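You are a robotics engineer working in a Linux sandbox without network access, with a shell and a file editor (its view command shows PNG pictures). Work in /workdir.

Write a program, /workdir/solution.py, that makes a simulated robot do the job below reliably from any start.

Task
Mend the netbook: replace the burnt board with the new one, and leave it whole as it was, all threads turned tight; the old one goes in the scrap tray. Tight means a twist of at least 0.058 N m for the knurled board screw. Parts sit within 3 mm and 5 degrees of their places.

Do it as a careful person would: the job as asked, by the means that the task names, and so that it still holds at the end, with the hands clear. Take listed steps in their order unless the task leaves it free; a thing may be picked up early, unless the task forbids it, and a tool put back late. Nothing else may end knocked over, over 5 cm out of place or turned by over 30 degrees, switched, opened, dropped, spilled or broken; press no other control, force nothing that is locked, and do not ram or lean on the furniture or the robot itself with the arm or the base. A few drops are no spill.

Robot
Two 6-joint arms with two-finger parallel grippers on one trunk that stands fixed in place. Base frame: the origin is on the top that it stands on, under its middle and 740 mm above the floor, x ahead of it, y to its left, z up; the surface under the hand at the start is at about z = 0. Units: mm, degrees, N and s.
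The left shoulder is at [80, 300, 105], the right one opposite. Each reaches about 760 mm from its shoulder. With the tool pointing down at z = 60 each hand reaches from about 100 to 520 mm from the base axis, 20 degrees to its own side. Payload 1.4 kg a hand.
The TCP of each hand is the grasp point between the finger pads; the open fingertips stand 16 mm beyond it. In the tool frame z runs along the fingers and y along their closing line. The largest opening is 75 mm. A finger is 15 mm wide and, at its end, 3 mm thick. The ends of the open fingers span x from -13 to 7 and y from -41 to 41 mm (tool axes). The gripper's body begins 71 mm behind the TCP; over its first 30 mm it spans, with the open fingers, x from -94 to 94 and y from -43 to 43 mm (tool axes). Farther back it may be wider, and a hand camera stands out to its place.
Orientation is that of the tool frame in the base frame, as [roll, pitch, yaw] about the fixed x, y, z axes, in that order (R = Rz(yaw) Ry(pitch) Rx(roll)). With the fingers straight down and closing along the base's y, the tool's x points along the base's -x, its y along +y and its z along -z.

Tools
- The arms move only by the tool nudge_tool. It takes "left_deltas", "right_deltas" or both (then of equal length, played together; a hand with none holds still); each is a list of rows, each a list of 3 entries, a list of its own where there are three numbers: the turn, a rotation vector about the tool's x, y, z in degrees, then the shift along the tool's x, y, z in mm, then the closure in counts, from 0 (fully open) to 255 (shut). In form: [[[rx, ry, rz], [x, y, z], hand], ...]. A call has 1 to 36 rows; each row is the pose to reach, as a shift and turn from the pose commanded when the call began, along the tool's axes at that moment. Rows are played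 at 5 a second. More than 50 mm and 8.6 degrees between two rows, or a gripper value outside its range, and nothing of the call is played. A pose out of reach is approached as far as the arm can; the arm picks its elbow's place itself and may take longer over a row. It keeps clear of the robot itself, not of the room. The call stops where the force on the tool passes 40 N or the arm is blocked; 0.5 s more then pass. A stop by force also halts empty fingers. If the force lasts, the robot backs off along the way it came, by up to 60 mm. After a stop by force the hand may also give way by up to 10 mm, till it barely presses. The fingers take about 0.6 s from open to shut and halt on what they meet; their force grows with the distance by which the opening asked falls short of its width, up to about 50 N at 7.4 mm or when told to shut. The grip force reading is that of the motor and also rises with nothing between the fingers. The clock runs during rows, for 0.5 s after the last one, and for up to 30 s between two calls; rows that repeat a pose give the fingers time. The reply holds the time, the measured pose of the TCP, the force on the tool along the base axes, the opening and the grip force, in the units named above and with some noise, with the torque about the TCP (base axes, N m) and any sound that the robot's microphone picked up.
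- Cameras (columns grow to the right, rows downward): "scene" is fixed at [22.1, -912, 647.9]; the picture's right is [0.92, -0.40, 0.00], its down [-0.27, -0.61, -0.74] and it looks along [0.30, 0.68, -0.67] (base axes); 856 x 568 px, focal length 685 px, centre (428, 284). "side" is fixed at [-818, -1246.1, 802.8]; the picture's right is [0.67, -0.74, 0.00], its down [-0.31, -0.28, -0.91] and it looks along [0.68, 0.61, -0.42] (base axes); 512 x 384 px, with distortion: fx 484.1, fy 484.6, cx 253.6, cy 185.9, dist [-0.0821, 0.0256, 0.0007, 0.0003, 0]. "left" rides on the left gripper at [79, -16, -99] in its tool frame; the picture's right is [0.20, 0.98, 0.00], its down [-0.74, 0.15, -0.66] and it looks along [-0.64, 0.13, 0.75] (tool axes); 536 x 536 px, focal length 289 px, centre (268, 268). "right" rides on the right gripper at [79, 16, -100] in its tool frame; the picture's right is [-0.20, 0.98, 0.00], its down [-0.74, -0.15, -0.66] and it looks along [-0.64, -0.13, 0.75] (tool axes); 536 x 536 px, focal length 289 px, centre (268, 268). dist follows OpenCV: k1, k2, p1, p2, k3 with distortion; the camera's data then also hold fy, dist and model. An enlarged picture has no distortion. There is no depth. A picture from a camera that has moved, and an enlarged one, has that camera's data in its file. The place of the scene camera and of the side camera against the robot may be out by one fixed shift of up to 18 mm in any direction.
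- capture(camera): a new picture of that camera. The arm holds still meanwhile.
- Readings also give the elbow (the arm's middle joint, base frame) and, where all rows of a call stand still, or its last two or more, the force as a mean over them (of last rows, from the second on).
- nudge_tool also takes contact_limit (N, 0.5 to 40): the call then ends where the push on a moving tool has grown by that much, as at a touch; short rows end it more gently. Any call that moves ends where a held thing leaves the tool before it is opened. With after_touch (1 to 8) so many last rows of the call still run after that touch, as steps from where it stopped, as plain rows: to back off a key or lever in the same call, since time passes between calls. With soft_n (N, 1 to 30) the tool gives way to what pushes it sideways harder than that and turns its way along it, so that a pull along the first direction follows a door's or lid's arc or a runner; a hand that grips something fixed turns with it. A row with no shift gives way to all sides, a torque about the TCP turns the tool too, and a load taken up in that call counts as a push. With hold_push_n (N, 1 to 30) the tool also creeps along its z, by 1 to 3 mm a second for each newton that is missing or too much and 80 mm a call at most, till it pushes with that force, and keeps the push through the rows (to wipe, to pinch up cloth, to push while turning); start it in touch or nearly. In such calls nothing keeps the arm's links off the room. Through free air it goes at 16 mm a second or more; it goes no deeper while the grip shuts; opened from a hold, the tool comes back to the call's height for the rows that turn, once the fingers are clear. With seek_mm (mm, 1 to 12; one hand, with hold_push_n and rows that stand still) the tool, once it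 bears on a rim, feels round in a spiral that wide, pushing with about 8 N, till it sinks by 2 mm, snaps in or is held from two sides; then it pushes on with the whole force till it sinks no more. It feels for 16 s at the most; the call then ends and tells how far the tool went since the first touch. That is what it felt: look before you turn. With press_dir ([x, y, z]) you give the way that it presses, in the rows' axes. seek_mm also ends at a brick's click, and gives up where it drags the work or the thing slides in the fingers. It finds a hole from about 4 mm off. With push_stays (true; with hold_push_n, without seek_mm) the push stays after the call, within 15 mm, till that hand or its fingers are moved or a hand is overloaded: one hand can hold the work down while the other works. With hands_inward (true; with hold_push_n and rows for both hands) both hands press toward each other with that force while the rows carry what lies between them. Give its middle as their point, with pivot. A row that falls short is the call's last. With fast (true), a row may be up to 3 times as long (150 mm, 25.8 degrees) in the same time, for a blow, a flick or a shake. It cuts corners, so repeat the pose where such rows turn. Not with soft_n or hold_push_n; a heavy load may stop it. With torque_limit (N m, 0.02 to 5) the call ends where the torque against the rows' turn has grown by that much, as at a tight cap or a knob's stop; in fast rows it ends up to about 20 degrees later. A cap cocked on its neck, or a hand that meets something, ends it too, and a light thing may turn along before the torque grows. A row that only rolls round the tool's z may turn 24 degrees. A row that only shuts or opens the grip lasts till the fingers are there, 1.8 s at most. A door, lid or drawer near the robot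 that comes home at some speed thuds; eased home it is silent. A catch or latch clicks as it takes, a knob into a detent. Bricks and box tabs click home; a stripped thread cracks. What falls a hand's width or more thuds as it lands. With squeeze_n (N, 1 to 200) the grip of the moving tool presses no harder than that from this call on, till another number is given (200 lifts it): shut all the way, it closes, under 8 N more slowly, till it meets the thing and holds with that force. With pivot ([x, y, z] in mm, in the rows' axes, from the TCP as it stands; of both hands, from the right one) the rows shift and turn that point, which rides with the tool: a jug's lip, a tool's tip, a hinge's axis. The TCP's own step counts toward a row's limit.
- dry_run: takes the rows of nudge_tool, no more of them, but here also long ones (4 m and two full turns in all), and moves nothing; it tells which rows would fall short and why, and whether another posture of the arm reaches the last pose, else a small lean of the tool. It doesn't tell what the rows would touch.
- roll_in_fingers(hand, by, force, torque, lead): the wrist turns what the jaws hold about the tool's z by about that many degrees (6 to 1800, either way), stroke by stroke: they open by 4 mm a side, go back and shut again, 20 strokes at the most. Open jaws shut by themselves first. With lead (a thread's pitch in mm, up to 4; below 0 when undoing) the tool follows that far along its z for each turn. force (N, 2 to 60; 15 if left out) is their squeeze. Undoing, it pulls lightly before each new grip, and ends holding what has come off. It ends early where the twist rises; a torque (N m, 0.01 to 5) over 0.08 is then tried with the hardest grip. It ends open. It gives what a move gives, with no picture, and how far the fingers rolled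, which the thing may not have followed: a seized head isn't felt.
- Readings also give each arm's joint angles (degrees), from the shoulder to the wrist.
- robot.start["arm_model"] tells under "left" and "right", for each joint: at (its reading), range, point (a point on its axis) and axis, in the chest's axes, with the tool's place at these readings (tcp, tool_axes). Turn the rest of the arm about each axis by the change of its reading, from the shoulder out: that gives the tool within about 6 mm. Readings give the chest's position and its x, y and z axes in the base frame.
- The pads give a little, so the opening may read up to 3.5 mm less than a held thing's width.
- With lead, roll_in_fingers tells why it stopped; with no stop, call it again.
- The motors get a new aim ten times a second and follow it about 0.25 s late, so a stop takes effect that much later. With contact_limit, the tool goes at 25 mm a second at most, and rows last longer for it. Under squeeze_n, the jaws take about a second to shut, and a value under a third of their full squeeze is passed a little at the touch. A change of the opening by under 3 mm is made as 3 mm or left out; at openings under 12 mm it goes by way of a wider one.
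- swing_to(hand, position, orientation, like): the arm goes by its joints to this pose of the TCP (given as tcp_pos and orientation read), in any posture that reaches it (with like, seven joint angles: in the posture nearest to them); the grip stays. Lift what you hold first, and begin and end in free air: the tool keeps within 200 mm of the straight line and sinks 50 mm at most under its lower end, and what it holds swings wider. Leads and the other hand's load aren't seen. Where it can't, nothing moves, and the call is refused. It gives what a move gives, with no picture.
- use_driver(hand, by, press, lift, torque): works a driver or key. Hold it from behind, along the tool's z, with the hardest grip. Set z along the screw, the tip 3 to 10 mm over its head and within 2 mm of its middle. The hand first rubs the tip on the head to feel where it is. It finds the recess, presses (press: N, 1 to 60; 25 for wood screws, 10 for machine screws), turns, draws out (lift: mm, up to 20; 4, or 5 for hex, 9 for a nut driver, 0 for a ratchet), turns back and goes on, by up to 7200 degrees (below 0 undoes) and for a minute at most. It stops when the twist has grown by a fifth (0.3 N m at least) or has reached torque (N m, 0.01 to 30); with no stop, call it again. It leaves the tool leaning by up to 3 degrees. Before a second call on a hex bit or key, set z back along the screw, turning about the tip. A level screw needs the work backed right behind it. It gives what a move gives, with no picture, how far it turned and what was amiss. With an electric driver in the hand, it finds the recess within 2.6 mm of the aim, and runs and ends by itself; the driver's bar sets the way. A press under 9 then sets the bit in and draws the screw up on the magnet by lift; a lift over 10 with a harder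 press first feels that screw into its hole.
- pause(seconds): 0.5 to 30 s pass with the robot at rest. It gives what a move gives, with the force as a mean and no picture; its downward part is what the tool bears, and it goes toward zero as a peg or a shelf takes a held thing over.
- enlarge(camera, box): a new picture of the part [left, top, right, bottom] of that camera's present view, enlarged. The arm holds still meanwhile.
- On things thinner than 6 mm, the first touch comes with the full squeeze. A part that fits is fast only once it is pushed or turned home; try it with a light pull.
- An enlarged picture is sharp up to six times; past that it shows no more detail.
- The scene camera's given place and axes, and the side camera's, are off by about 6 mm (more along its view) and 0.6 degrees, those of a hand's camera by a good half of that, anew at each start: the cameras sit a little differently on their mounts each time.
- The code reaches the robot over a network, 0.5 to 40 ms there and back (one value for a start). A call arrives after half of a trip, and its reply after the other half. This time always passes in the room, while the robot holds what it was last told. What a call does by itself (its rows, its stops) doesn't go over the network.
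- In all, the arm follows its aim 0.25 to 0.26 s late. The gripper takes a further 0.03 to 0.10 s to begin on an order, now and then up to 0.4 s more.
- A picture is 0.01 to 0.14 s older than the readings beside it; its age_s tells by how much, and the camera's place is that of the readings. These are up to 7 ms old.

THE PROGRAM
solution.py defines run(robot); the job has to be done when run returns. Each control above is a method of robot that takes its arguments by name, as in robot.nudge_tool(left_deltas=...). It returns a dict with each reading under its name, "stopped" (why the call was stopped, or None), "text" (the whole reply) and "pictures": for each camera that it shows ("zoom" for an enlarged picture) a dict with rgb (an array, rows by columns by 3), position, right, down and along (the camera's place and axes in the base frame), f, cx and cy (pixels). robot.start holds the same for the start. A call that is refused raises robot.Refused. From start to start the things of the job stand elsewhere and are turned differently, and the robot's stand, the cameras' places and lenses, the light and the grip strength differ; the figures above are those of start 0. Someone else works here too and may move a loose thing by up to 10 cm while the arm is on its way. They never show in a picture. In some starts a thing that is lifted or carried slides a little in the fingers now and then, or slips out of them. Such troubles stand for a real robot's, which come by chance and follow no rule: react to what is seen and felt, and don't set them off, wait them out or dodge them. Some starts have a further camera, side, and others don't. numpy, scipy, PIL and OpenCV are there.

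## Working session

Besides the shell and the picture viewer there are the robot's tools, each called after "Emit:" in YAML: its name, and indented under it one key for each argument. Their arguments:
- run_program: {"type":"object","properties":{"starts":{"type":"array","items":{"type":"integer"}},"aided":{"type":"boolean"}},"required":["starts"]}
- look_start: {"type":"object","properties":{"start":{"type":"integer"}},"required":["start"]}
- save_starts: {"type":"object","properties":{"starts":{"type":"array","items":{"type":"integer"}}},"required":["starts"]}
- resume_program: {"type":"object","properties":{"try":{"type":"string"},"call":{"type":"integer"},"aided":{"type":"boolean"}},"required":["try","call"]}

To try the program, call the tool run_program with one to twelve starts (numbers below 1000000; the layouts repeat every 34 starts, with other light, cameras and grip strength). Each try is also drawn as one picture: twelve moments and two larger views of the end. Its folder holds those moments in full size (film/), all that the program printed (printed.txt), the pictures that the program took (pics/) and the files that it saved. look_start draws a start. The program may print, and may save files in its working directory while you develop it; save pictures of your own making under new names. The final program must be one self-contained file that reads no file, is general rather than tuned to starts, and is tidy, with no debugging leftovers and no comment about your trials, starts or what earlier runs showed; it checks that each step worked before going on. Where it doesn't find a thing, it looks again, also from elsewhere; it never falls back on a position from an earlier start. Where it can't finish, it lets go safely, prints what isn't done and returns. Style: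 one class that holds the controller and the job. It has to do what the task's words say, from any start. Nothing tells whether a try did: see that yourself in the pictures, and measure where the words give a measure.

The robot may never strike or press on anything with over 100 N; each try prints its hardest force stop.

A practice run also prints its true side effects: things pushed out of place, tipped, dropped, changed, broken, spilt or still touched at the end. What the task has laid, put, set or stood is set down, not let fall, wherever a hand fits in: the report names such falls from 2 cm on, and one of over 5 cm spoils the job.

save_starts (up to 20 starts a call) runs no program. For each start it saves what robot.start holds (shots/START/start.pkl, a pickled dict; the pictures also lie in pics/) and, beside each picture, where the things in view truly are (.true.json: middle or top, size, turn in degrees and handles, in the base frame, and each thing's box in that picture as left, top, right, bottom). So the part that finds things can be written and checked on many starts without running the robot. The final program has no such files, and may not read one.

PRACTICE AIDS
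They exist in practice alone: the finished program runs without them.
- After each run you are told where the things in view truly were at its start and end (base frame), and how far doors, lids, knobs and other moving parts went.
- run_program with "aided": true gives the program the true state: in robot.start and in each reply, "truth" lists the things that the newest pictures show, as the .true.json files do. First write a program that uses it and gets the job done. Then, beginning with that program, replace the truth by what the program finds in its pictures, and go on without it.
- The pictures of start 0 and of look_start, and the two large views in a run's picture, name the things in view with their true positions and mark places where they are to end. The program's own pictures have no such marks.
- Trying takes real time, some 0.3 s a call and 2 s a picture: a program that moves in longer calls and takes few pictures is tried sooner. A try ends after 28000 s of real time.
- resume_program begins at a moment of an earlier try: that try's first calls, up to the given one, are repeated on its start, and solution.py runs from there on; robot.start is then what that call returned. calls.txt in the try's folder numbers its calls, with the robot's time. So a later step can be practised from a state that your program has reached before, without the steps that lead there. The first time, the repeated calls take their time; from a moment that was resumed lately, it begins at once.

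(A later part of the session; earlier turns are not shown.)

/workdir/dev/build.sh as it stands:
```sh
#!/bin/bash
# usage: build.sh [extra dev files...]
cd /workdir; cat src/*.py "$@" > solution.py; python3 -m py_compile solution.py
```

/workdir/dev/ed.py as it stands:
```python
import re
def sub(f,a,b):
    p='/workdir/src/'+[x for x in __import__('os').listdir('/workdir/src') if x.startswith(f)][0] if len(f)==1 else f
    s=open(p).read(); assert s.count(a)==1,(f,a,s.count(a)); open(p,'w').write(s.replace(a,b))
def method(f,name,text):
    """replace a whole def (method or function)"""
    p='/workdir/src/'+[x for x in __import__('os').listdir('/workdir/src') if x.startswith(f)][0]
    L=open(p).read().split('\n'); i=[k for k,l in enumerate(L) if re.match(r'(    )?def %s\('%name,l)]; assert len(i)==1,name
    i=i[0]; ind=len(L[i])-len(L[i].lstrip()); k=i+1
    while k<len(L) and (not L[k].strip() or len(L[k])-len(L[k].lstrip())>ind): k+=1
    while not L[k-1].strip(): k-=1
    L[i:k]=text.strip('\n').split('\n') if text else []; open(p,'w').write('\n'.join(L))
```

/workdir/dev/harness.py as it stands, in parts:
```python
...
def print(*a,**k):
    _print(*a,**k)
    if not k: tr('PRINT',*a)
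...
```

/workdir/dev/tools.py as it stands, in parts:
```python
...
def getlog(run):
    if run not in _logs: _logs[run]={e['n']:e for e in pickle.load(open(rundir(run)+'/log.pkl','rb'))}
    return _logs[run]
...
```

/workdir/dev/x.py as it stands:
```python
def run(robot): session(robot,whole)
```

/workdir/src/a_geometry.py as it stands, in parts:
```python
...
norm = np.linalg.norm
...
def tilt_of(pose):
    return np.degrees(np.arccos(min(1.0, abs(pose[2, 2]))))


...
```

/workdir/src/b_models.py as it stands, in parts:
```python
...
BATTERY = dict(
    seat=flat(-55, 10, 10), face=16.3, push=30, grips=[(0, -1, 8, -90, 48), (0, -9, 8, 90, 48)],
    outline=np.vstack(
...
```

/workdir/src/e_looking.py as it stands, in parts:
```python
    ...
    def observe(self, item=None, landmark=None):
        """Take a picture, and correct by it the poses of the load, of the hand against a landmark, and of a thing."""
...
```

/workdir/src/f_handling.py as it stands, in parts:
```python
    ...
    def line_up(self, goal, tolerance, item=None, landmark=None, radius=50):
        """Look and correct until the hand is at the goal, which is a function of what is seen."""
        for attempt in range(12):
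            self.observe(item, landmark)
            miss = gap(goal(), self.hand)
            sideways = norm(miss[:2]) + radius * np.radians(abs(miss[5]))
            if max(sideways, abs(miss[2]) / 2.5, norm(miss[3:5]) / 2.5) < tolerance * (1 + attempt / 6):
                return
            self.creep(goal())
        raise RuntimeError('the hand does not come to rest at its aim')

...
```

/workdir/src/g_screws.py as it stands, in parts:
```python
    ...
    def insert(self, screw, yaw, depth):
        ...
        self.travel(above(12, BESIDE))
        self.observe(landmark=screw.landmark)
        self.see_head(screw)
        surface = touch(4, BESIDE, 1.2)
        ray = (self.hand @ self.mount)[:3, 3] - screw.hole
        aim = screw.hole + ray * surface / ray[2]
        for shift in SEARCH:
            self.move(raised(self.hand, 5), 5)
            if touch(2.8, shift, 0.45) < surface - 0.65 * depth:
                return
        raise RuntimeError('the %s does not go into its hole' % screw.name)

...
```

View /workdir/runs/029_start214/film.png

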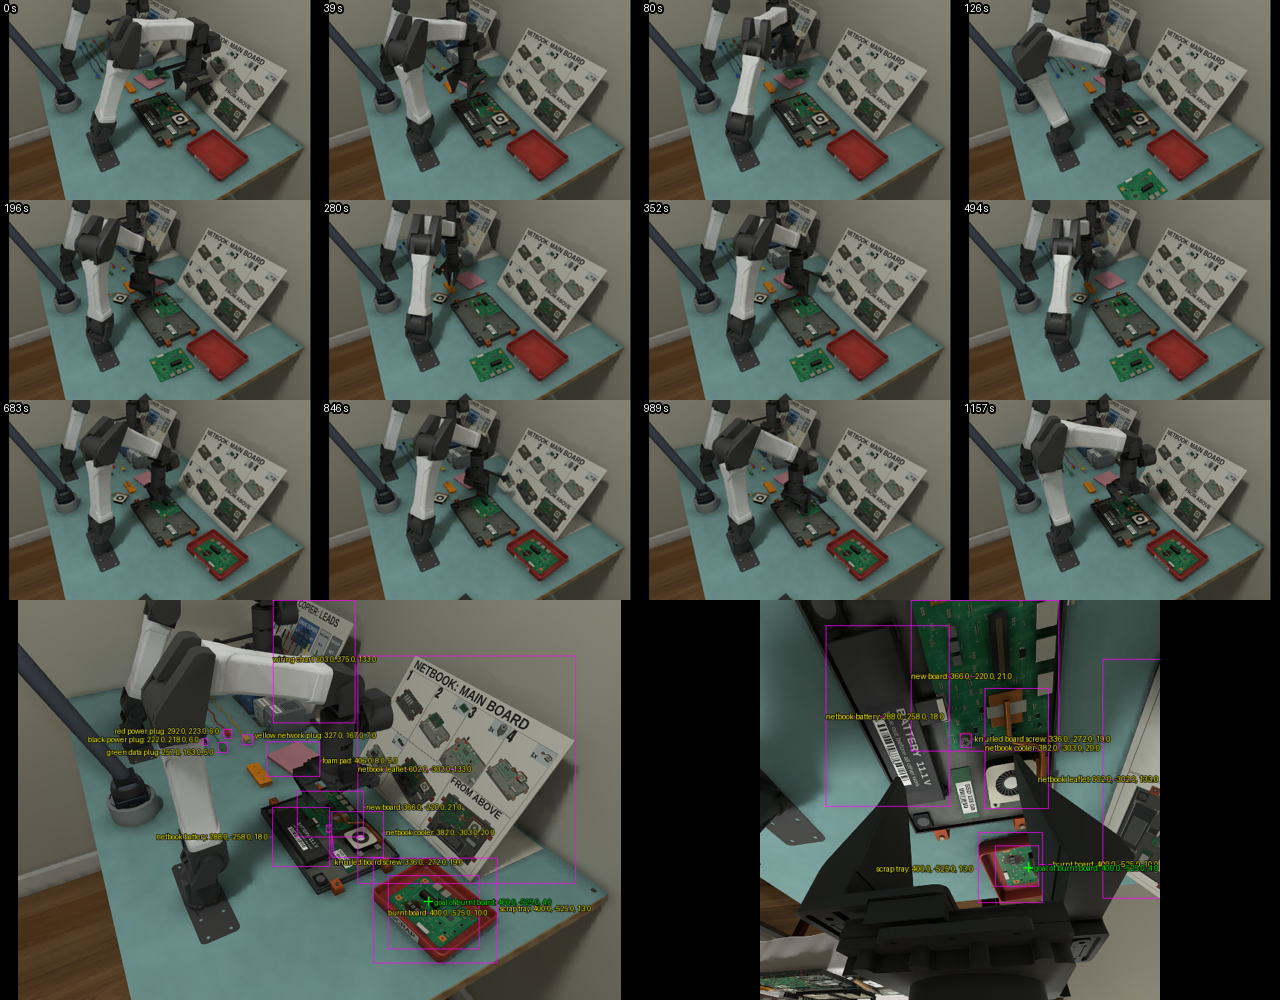

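```bash
cd /workdir; awk '/==== fitting the battery/,/==== the last/' runs/029_start210/trace.txt | grep -v 'stops so far' | head -40 | cut -c1-220;  awk '/==== taking the battery/,/==== taking the cooler/' runs/029_start210/trace.txt | tail -8 | cut -c1-200; grep 'scrap tray' runs/029_start210/trace.txt | cut -c1-200
```

```text
960 ==== fitting the battery
962    travel [-151.27  253.59  110.      0.     66.24] miss [3.51 3.02 2.11] lag [-0.59  0.87 -1.37  0.66 -0.12  0.65] F [-1.9, -2.0, -1.4]
964    spot battery True 171/0.99 84/0.49 171/0.99 [-153.34  242.64    3.08    0.43  155.55]
967    travel [-152.81  244.19   57.68    0.43   65.55] miss [ 3.81  3.53 -0.53] lag [-0.49  0.81 -0.81 -0.18  0.16  0.54] F [-1.6, -2.1, 1.6]
968    refit battery 172/1.00 [ 0.1  -0.26 -0.19  0.28  0.41  0.07] at [-153.24  242.38    2.88    0.28  155.62]
970    refit battery 172/1.00 [-0.72  0.17  0.19  0.14  0.22  0.14] at [-153.96  242.55    3.07    0.47  155.76]
972    refit battery 171/0.99 [ 0.33  0.2  -0.2  -0.01 -0.01 -0.09] at [-153.63  242.75    2.87    0.45  155.66]
974    refit battery 172/1.00 [-1.52 -0.08  0.07 -0.08  0.02  0.43] at [-155.15  242.67    2.94    0.39  156.09]
976    refit battery 171/0.99 [-0.1   0.18  0.66  0.1  -0.09 -0.11] at [-155.25  242.85    3.6     0.44  155.98]
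978    refit battery 171/0.99 [ 0.27 -0.07 -0.58 -0.14  0.06 -0.1 ] at [-154.99  242.78    3.02    0.34  155.88]
978    line_up calls 9 [ 0.15 -0.85 -1.23 -0.16  0.04 -0.11]
980    refit battery 107/0.62 [-1.   -0.08 -2.35 -0.69 -4.32 -0.01] at [-155.98  242.7     0.67    4.16  155.93]
982    refit battery 106/0.62 [-1.   -0.51 -0.38 -1.2  -3.5   0.24] at [-156.99  242.19    0.29    7.81  156.26]
984    refit battery 116/0.67>171/0.99 [ -0.37  -2.12   5.35  -7.27 -11.12  -0.41] at [-157.35  240.06    5.64   20.75  155.97]
986    refit battery 172/1.00 [ 1.83 -0.79 -0.81 -0.23 -0.18 -0.41] at [-155.52  239.27    4.83   21.01  155.56]
988    refit battery 172/1.00 [ 0.69 -0.25 -0.09 -0.1  -0.05 -0.16] at [-154.83  239.02    4.74   21.09  155.41]
990    refit battery 172/1.00 [ 0.08 -0.03 -0.06  0.1   0.03  0.06] at [-154.76  238.98    4.68   21.02  155.46]
992    refit battery 172/1.00 [ 0.2  -0.32  0.23 -0.12 -0.11  0.02] at [-154.55  238.66    4.91   21.17  155.48]
993 !! None stopped in row 1 (right hand): the force on the tool passed its limit at 42 N (the readings are from after the stop); the commanded pose is now the measured one
993    line_up FAILED stopped in row 1 (right hand): the force on the tool passed its limit at 42 N (the readings are from after the stop); the commanded pose is now the measured one ['106/0.62', '116/0.67>171/0.99', '17
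993 PRINT Trouble in fitting the battery: stopped in row 1 (right hand): the force on the tool passed its limit at 42 N (the readings are from after the stop); the commanded pose is now the measured one.
995    travel [-150.43  247.77  110.      0.     65.65] miss [-2.1   0.07  7.73] lag [-0.16 -0.7  -0.77  0.91 -0.77 -0.48] F [-0.1, -0.9, -1.3]
997    spot battery True 171/0.99 87/0.51 171/0.99 [-153.09  242.07    3.29    0.33  155.63]
1000    travel [-152.52  243.6    57.89    0.33   65.63] miss [-0.39  2.14  5.68] lag [-0.02 -0.62 -0.74  0.56 -0.42 -0.58] F [0.6, 2.0, 1.2]
1001    refit battery 172/1.00 [-0.93  0.08 -0.09  0.16  0.3   0.17] at [-154.02  242.15    3.2     0.21  155.8 ]
1003    refit battery 172/1.00 [ 0.22 -0.2  -0.3   0.21  0.2   0.01] at [-153.8   241.95    2.9     0.46  155.81]
1005    refit battery 172/1.00 [ 0.35  0.14  0.52  0.11  0.11 -0.12] at [-153.45  242.09    3.42    0.61  155.69]
1005    line_up calls 3 [-0.18 -0.17  1.49  0.14  0.02  0.19]
1007    refit battery 172/1.00 [ 0.07 -0.51 -0.81 -0.1   0.03 -0.06] at [-153.38  241.59    2.61    0.55  155.63]
1009    refit battery 172/1.00 [-1.51  0.92  0.96  0.11 -0.09  0.33] at [-154.89  242.5     3.57    0.6   155.96]
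1011    refit battery 171/0.99 [ 0.33 -0.5   0.18 -0.02  0.12 -0.13] at [-154.55  242.      3.75    0.63  155.83]
1011    line_up calls 5 [ 0.38 -0.5   0.99  0.08 -0.    0.04]
1012    hold battery 47.7 33.9
1014    refit battery 172/1.00 [-0.64  0.54 -0.16 -0.15 -0.29  0.22] at [-154.1   241.74   11.55    0.13  155.65]
1016    travel [-54.9    7.89  56.98   0.2  -90.06] miss [1.35 2.97 2.61] lag [-0.29  0.04 -0.71  0.4  -1.3  -0.21] F [2.8, -0.2, -0.9]
1017    refit battery 160/1.00 [ 0.09  0.05  0.02 -0.03 -0.36  0.02] at [-56.29   6.63  32.37   1.23  -0.32]
1017    take_bearings 433/0.78 [ 0.23 -0.43 -0.33  0.09  0.05  0.01] at [-56.02   4.49  54.03   1.02 -90.38]
1019    refit battery 172/1.00 [-0.01 -0.03 -0.03 -0.02  0.    0.  ] at [-55.92   5.68  18.24   0.95  -0.7 ]
1019    take_bearings 466/0.82 [-0.01  0.15  0.41 -0.   -0.01  0.21] at [-55.88   4.04  40.67   0.83 -90.56]
1021    refit battery 172/1.00 [ 0.    0.02  0.01  0.01  0.02 -0.  ] at [-55.36   8.83  16.2    0.58  -0.05]
79    refit battery 171/0.99 [-0.2  -0.05 -0.11 -0.08  0.13  0.05] at [-55.48  10.18  23.14   0.22  -0.04]
82    free_place [-155.95  244.76    0.      0.    156.  ] 25.5376
83    travel [-155.33  246.48   64.02    0.15   65.96] miss [-0.28 -0.48  0.4 ] lag [-0.01  0.19 -0.26  0.44 -0.09 -0.32] F [-2.4, -4.4, -3.2]
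84    refit battery 172/1.00 [ 0.1  -0.02  0.02 -0.22 -0.38 -0.03] at [-155.5   245.33   41.61    0.6   155.58]
89    press (3, 16) calls 4 [ 0.73 -0.62 -3.83] F [0.9, 3.6, 5.2] over 2.5 False
93    refit battery 171/0.99 [-0.37  0.26  0.45 -0.01  0.12  0.05] at [-155.3   244.44    3.12    0.35  155.73]
93 ## checkpoint after taking the battery out t 121.0
93 ==== taking the cooler off
16    spot scrap tray False 48/0.30 41/0.42>45/0.45 64/0.63 
18    spot scrap tray False 52/0.28 52/0.28 54/0.28 
21    spot scrap tray False 54/0.38>58/0.39 34/0.26>57/0.40 48/0.32 
24    spot scrap tray False 60/0.34 69/0.38 35/0.32>42/0.37 
26    spot scrap tray True 57/0.55 72/0.75 30/0.31>70/0.72 [ 104.24 -239.75    1.12    0.81   -6.18]
459    spot scrap tray True 74/0.73 69/0.35 115/0.68>148/0.76 [ 101.84 -274.      0.73    0.8    -6.22]
476    refit scrap tray 133/0.88 [-0.57  0.15  0.   -0.27  0.62 -0.21] at [ 101.28 -273.85    0.73    0.59   -6.43]
489    refit scrap tray 137/0.88 [-0.73 -0.53  0.75  0.01  0.19 -0.08] at [ 100.54 -274.37    1.49    0.58   -6.51]
```

```bash
cd /workdir; python3 - <<'E'
exec(open('dev/tools.py').read())
L=getlog('029_start210')
for n in range(966,996):
    e=L[n]; r=e['reply']
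    if e['name']=='nudge_tool': print(n,r['right_width'],r['right_tcp_pos'],r['right_contact_force'],e['args']['right_deltas'][-1][2], e['cmd'][:3,3])
    elif 'hand' in e: print(n,'   hand',e['hand'][:3,3],round(tilt_of(e['hand']),1))
ims=[cv2.imread('runs/029_start210/v/%d.jpg'%n) for n in (978,980,984)]
cv2.imwrite('view/a.png',np.hstack(ims))
E
```

```text
967 74.9 [174.3, -32.5, 59.4] [-1.6, -2.1, 1.6] 0 [179.49 -20.9  110.23]
968    hand [-156.62  240.65   58.21] 0.3
969 63.0 [175.2, -31.5, 42.4] [0.0, -0.4, 2.5] 44 [178.45 -29.6   58.15]
970    hand [-155.76  241.56   41.28] 0.3
971 63.0 [178.7, -30.6, 40.9] [-3.0, -4.4, -0.6] 44 [179.3  -29.36  40.87]
972    hand [-152.24  242.4    39.76] 0.4
973 63.0 [178.1, -27.7, 41.7] [-2.1, -5.2, -0.2] 44 [181.93 -27.01  40.27]
974    hand [-152.87  245.35   40.56] 0.5
975 63.0 [174.9, -31.2, 41.2] [1.7, 4.3, 0.2] 44 [180.73 -25.04  40.99]
976    hand [-156.06  241.84   40.02] 0.3
977 63.0 [176.6, -28.0, 43.0] [-1.7, -3.1, 0.7] 44 [177.7  -27.93  41.15]
978    hand [-154.38  245.07   41.85] 0.5
979 63.0 [172.6, -30.3, 29.2] [-0.4, 0.8, 4.0] 44 [179.7  -25.77  42.27]
980    hand [-158.4   242.65   28.01] 1.2
981 62.7 [169.9, -30.5, 28.1] [2.8, 1.9, 22.1] 44 [177.65 -28.92  25.99]
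982    hand [-161.21  242.69   27.31] 2.9
983 62.7 [168.0, -32.2, 26.5] [2.2, 4.6, 30.3] 44 [178.06 -29.13  19.53]
984    hand [-163.25  241.22   26.09] 7.1
985 62.4 [165.8, -30.9, 31.2] [-3.9, 3.7, 33.9] 44 [178.17 -27.55  15.25]
986    hand [-166.15  243.16   31.61] 20.9
987 62.7 [166.8, -31.3, 30.9] [-6.9, 4.0, 34.3] 44 [174.25 -26.78  17.99]
988    hand [-165.08  242.71   31.19] 20.2
989 62.7 [166.8, -31.6, 30.9] [-7.5, 8.2, 36.9] 44 [178.45 -25.34  17.95]
990    hand [-165.07  242.38   31.15] 20.2
991 62.7 [167.1, -32.0, 30.9] [-7.0, 8.7, 36.0] 44 [180.04 -25.73  17.91]
992    hand [-164.75  241.96   31.12] 19.9
993 62.7 [166.6, -30.1, 36.5] [-1.4, 0.3, 16.4] 44 [180.66 -27.65  17.29]
995 63.0 [182.5, -25.7, 103.5] [-0.1, -0.9, -1.3] 44 [166.6 -30.1  36.5]
```

View /workdir/view/a.png

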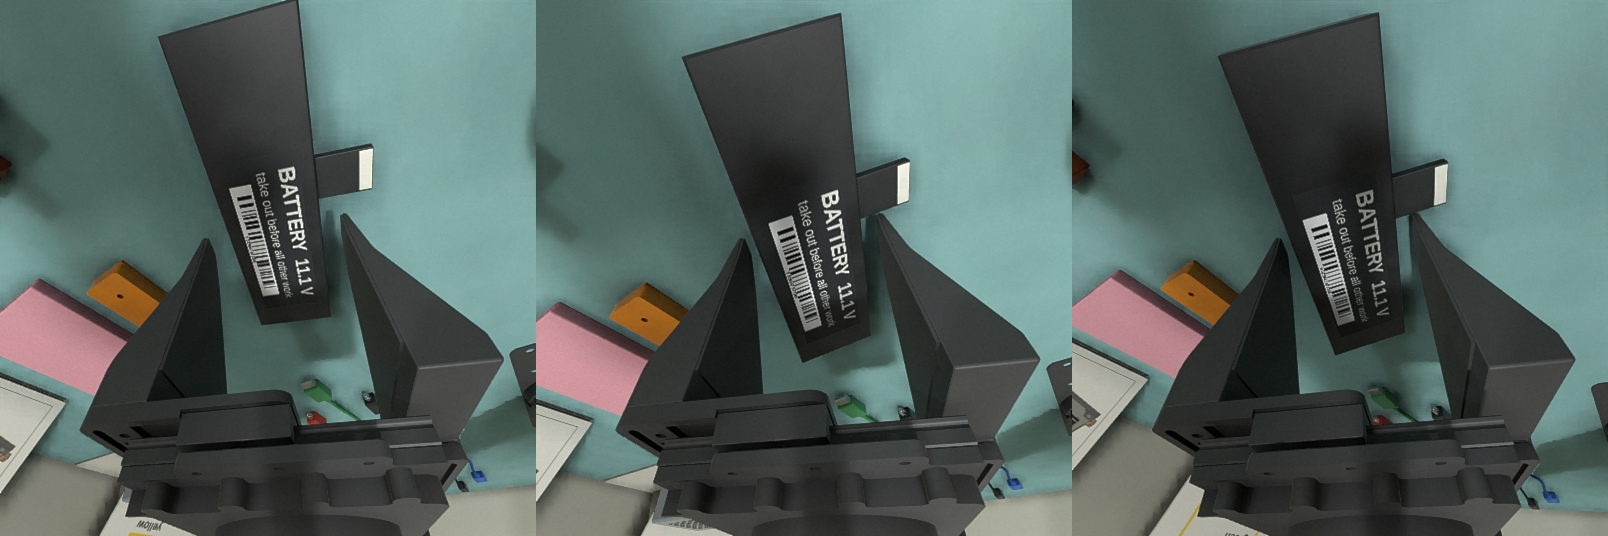

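```bash
cd /workdir; python3 - <<'E'
import re,glob,pickle,numpy as np
out=[]
for d in sorted(glob.glob('runs/02[5689]_*')):
    L={e['n']:e for e in pickle.load(open(d+'/log.pkl','rb'))}
    for l in open(d+'/trace.txt'):
        m=re.match(r'(\d+) +line_up calls (\d+)',l)
        if m:
            for n in range(int(m[1])-int(m[2]),int(m[1])+1):
                f=L[n]['reply'].get('right_contact_force')
                if f and L[n]['name']=='nudge_tool': out.append((f[2],round(np.linalg.norm(f),1),d[5:],n))
print(len(out)); print(sorted(out)[-14:]); print(sorted(out,key=lambda o:o[1])[-10:])
E
awk '/==== setting the first/,/==== tightening the first/' runs/029_start218/trace.txt | grep -A80 'lift_screw True' | grep -v take_bear | cut -c1-220;  awk '/==== setting the first/,/==== tightening the first/' runs/028_start204/trace.txt | grep -A80 'lift_screw True' | grep -v take_bear | cut -c1-220
```

```text
6842
[(3.4, np.float64(9.5), '026_start183', 626), (3.5, np.float64(6.7), '026_start179', 616), (3.5, np.float64(7.6), '029_start211', 551), (3.5, np.float64(7.7), '028_start232', 809), (3.7, np.float64(7.6), '029_start214', 61), (3.8, np.float64(11.5), '028_start204', 455), (4.1, np.float64(4.3), '026_start174', 448), (4.2, np.float64(7.6), '025_start147', 506), (4.2, np.float64(12.0), '029_start211', 41), (4.3, np.float64(7.1), '026_start182', 615), (4.3, np.float64(9.1), '029_start214', 57), (4.4, np.float64(6.1), '029_start234', 652), (4.6, np.float64(7.5), '026_start186', 467), (5.0, np.float64(7.7), '029_start221', 577)]
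[(3.8, np.float64(11.5), '028_start204', 455), (2.2, np.float64(11.6), '029_start218', 448), (2.2, np.float64(11.8), '029_start210', 47), (2.0, np.float64(12.0), '028_start204', 451), (4.2, np.float64(12.0), '029_start211', 41), (1.1, np.float64(12.0), '029_start218', 450), (-3.0, np.float64(12.1), '029_start207', 439), (2.3, np.float64(12.6), '029_start221', 540), (1.3, np.float64(12.8), '026_start179', 449), (3.0, np.float64(13.0), '029_start208', 449)]
501    lift_screw True
502    travel [  3.55 104.11  50.44   0.06  25.69] miss [-0.07 -0.06 -1.59] lag [-0.05 -0.19  0.73 -0.61  0.15  0.22] F [-0.1, -0.2, 0.6]
504    see_head 56/1.00 56/1.00 [-0.    0.   -0.   -0.    0.   -0.09] at [  4.88 104.58  48.68   0.4  -14.38] grip [-0.35 -0.32  3.98]
508    line_up calls 3 [-0.33 -0.29  0.29 -0.05  0.07  0.21]
514    press (3, 11.0) calls 6 [ 0.37 -0.5  -6.21] F [0.8, 1.2, 7.9] over 2.8 False
516    see_head 56/1.00 56/1.00 [ 0.    0.    0.    0.    0.   -0.22] at [  4.54 104.4   32.83   0.25 -15.2 ] grip [-0.35 -0.32  3.98]
525    line_up calls 7 [-0.48  0.35 -1.15 -0.05  0.18  0.03]
530    press (3, 9.8) calls 5 [-1.4  -0.33 -5.09] F [-0.2, -0.4, 5.1] over 2.0 False
532    see_head 56/1.00 56/1.00 [-0.    0.   -0.    0.    0.   -0.16] at [  6.02  99.79  32.78   0.27 -15.06] grip [-0.35 -0.32  3.98]
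539    line_up calls 5 [ 0.11  0.28  0.63  0.   -0.02 -0.04]
543    press (3, 9.8) calls 4 [-1.   -0.02 -3.28] F [4.4, 1.7, 6.9] over 1.6 False
545    see_head 56/1.00 56/1.00 [ 0.   -0.    0.   -0.   -0.   -0.08] at [  6.05  99.95  32.8    0.28 -15.29] grip [-0.35 -0.32  3.98]
548    line_up calls 1 [-0.41 -0.13  0.45  0.05 -0.11  0.11]
553    press (3, 9.8) calls 5 [-1.2  -0.62 -5.67] F [1.6, 0.8, 6.2] over 2.3 False
555    see_head 56/1.00 56/1.00 [-0.19 -0.1  -0.17 -0.01  0.02 -1.54] at [  6.66  99.89  31.03   0.74 -16.59] grip [-0.14 -0.32  4.15]
560    line_up calls 3 [-0.39 -0.03 -0.19  0.1   0.29  0.11]
566    press (3, 9.8) calls 6 [-0.1  -0.1  -5.71] F [5.0, 2.1, 8.9] over 2.9 False
568    see_head 56/1.00 56/1.00 [ 0.04 -0.06  0.02  0.01 -0.   -0.65] at [  6.6   99.97  30.78   0.5  -17.54] grip [-0.14 -0.39  4.13]
569    roll [  5.59  99.83  34.97   0.46 -87.47] 8.1 49.8 F [2.7, 0.1, 5.6] Mz 0.08 t 572.9
570    hold first screw 8.1 50.3
572    see_head 56/1.00 56/1.00 [ 0.92 -0.13 -0.01 -0.   -0.   -0.24] at [   6.09   99.64   30.82    0.51 -130.69] grip [ 0.92 -0.12  2.74]
577    see_head 56/1.00 56/1.00 [ 0.   -0.02  0.02 -0.   -0.   -0.44] at [   6.23   99.09   32.35    0.37 -131.53] grip [ 0.9  -0.11  2.72]
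579    lift_screw False
579 ## checkpoint after setting the first screw t 578.5
579 ==== tightening the first screw
508    lift_screw True
509    travel [  3.38 104.47  51.92   0.29  26.98] miss [-1.56 -0.79  0.57] lag [ 0.11 -0.3   0.12  0.02 -0.14  0.36] F [-1.2, -0.2, 0.9]
511    see_head 56/1.00 56/1.00 [-0.01  0.01 -0.   -0.    0.    0.21] at [  5.55 105.63  45.52   0.73 -30.18] grip [ 0.21 -0.21  5.27]
515    line_up calls 3 [ 0.53  0.44  0.58  0.07 -0.23  0.14]
522    press (3, 11.0) calls 7 [-0.89  0.22 -6.47] F [4.4, 2.2, 11.0] over 2.6 False
524    see_head 56/1.00 56/1.00 [-0.    0.01 -0.   -0.   -0.    0.12] at [  2.47 103.21  32.7    0.34 -30.35] grip [ 0.21 -0.19  5.27]
533    line_up calls 7 [-0.43  0.24 -0.47  0.12  0.08 -0.  ]
540    press (3, 9.8) calls 7 [-0.8   0.25 -7.17] F [4.0, 1.7, 6.4] over 1.3 False
542    see_head 56/1.00 56/1.00 [-0.01  0.04  0.    0.   -0.01  0.76] at [  6.03 100.22  30.66   0.58 -29.26] grip [ 0.2  -0.16  5.27]
543    roll [  5.53  99.64  36.05   0.39 -84.48] 8.2 50.3 F [2.6, 0.1, 7.5] Mz 0.11 t 572.8
544    hold first screw 8.2 49.8
546    see_head 56/1.00 56/1.00 [ 0.05 -0.17  0.12  0.   -0.01  0.52] at [   5.3    99.71   30.89    0.69 -140.43] grip [ 1.05 -0.01  4.11]
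550    see_head 56/1.00 56/1.00 [ 0.01 -0.01  0.01  0.   -0.    0.17] at [   5.16   99.91   31.97    0.36 -140.35] grip [ 1.04 -0.    4.1 ]
552    lift_screw False
552 ## checkpoint after setting the first screw t 577.8
552 ==== tightening the first screw
```

```bash
cd /workdir; python3 - <<'E'
exec(open('/workdir/dev/ed.py').read())
sub('b',"grips=[(0, -1, 8, -90, 48), (0, -9, 8, 90, 48)]","grips=[(0, -5, 8, -90, 48), (0, -10, 8, 90, 48)]")
sub('f','''        for attempt in range(12):
            self.observe(item, landmark)
''','''        for attempt in range(12):
            if self.upthrust > 12:
                raise RuntimeError('the hand has come down on something')
            self.observe(item, landmark)
''')
sub('g','surface - 0.65 * depth','surface - 0.62 * depth')
E
dev/build.sh dev/harness.py dev/x.py
```

```text
(no output)
```

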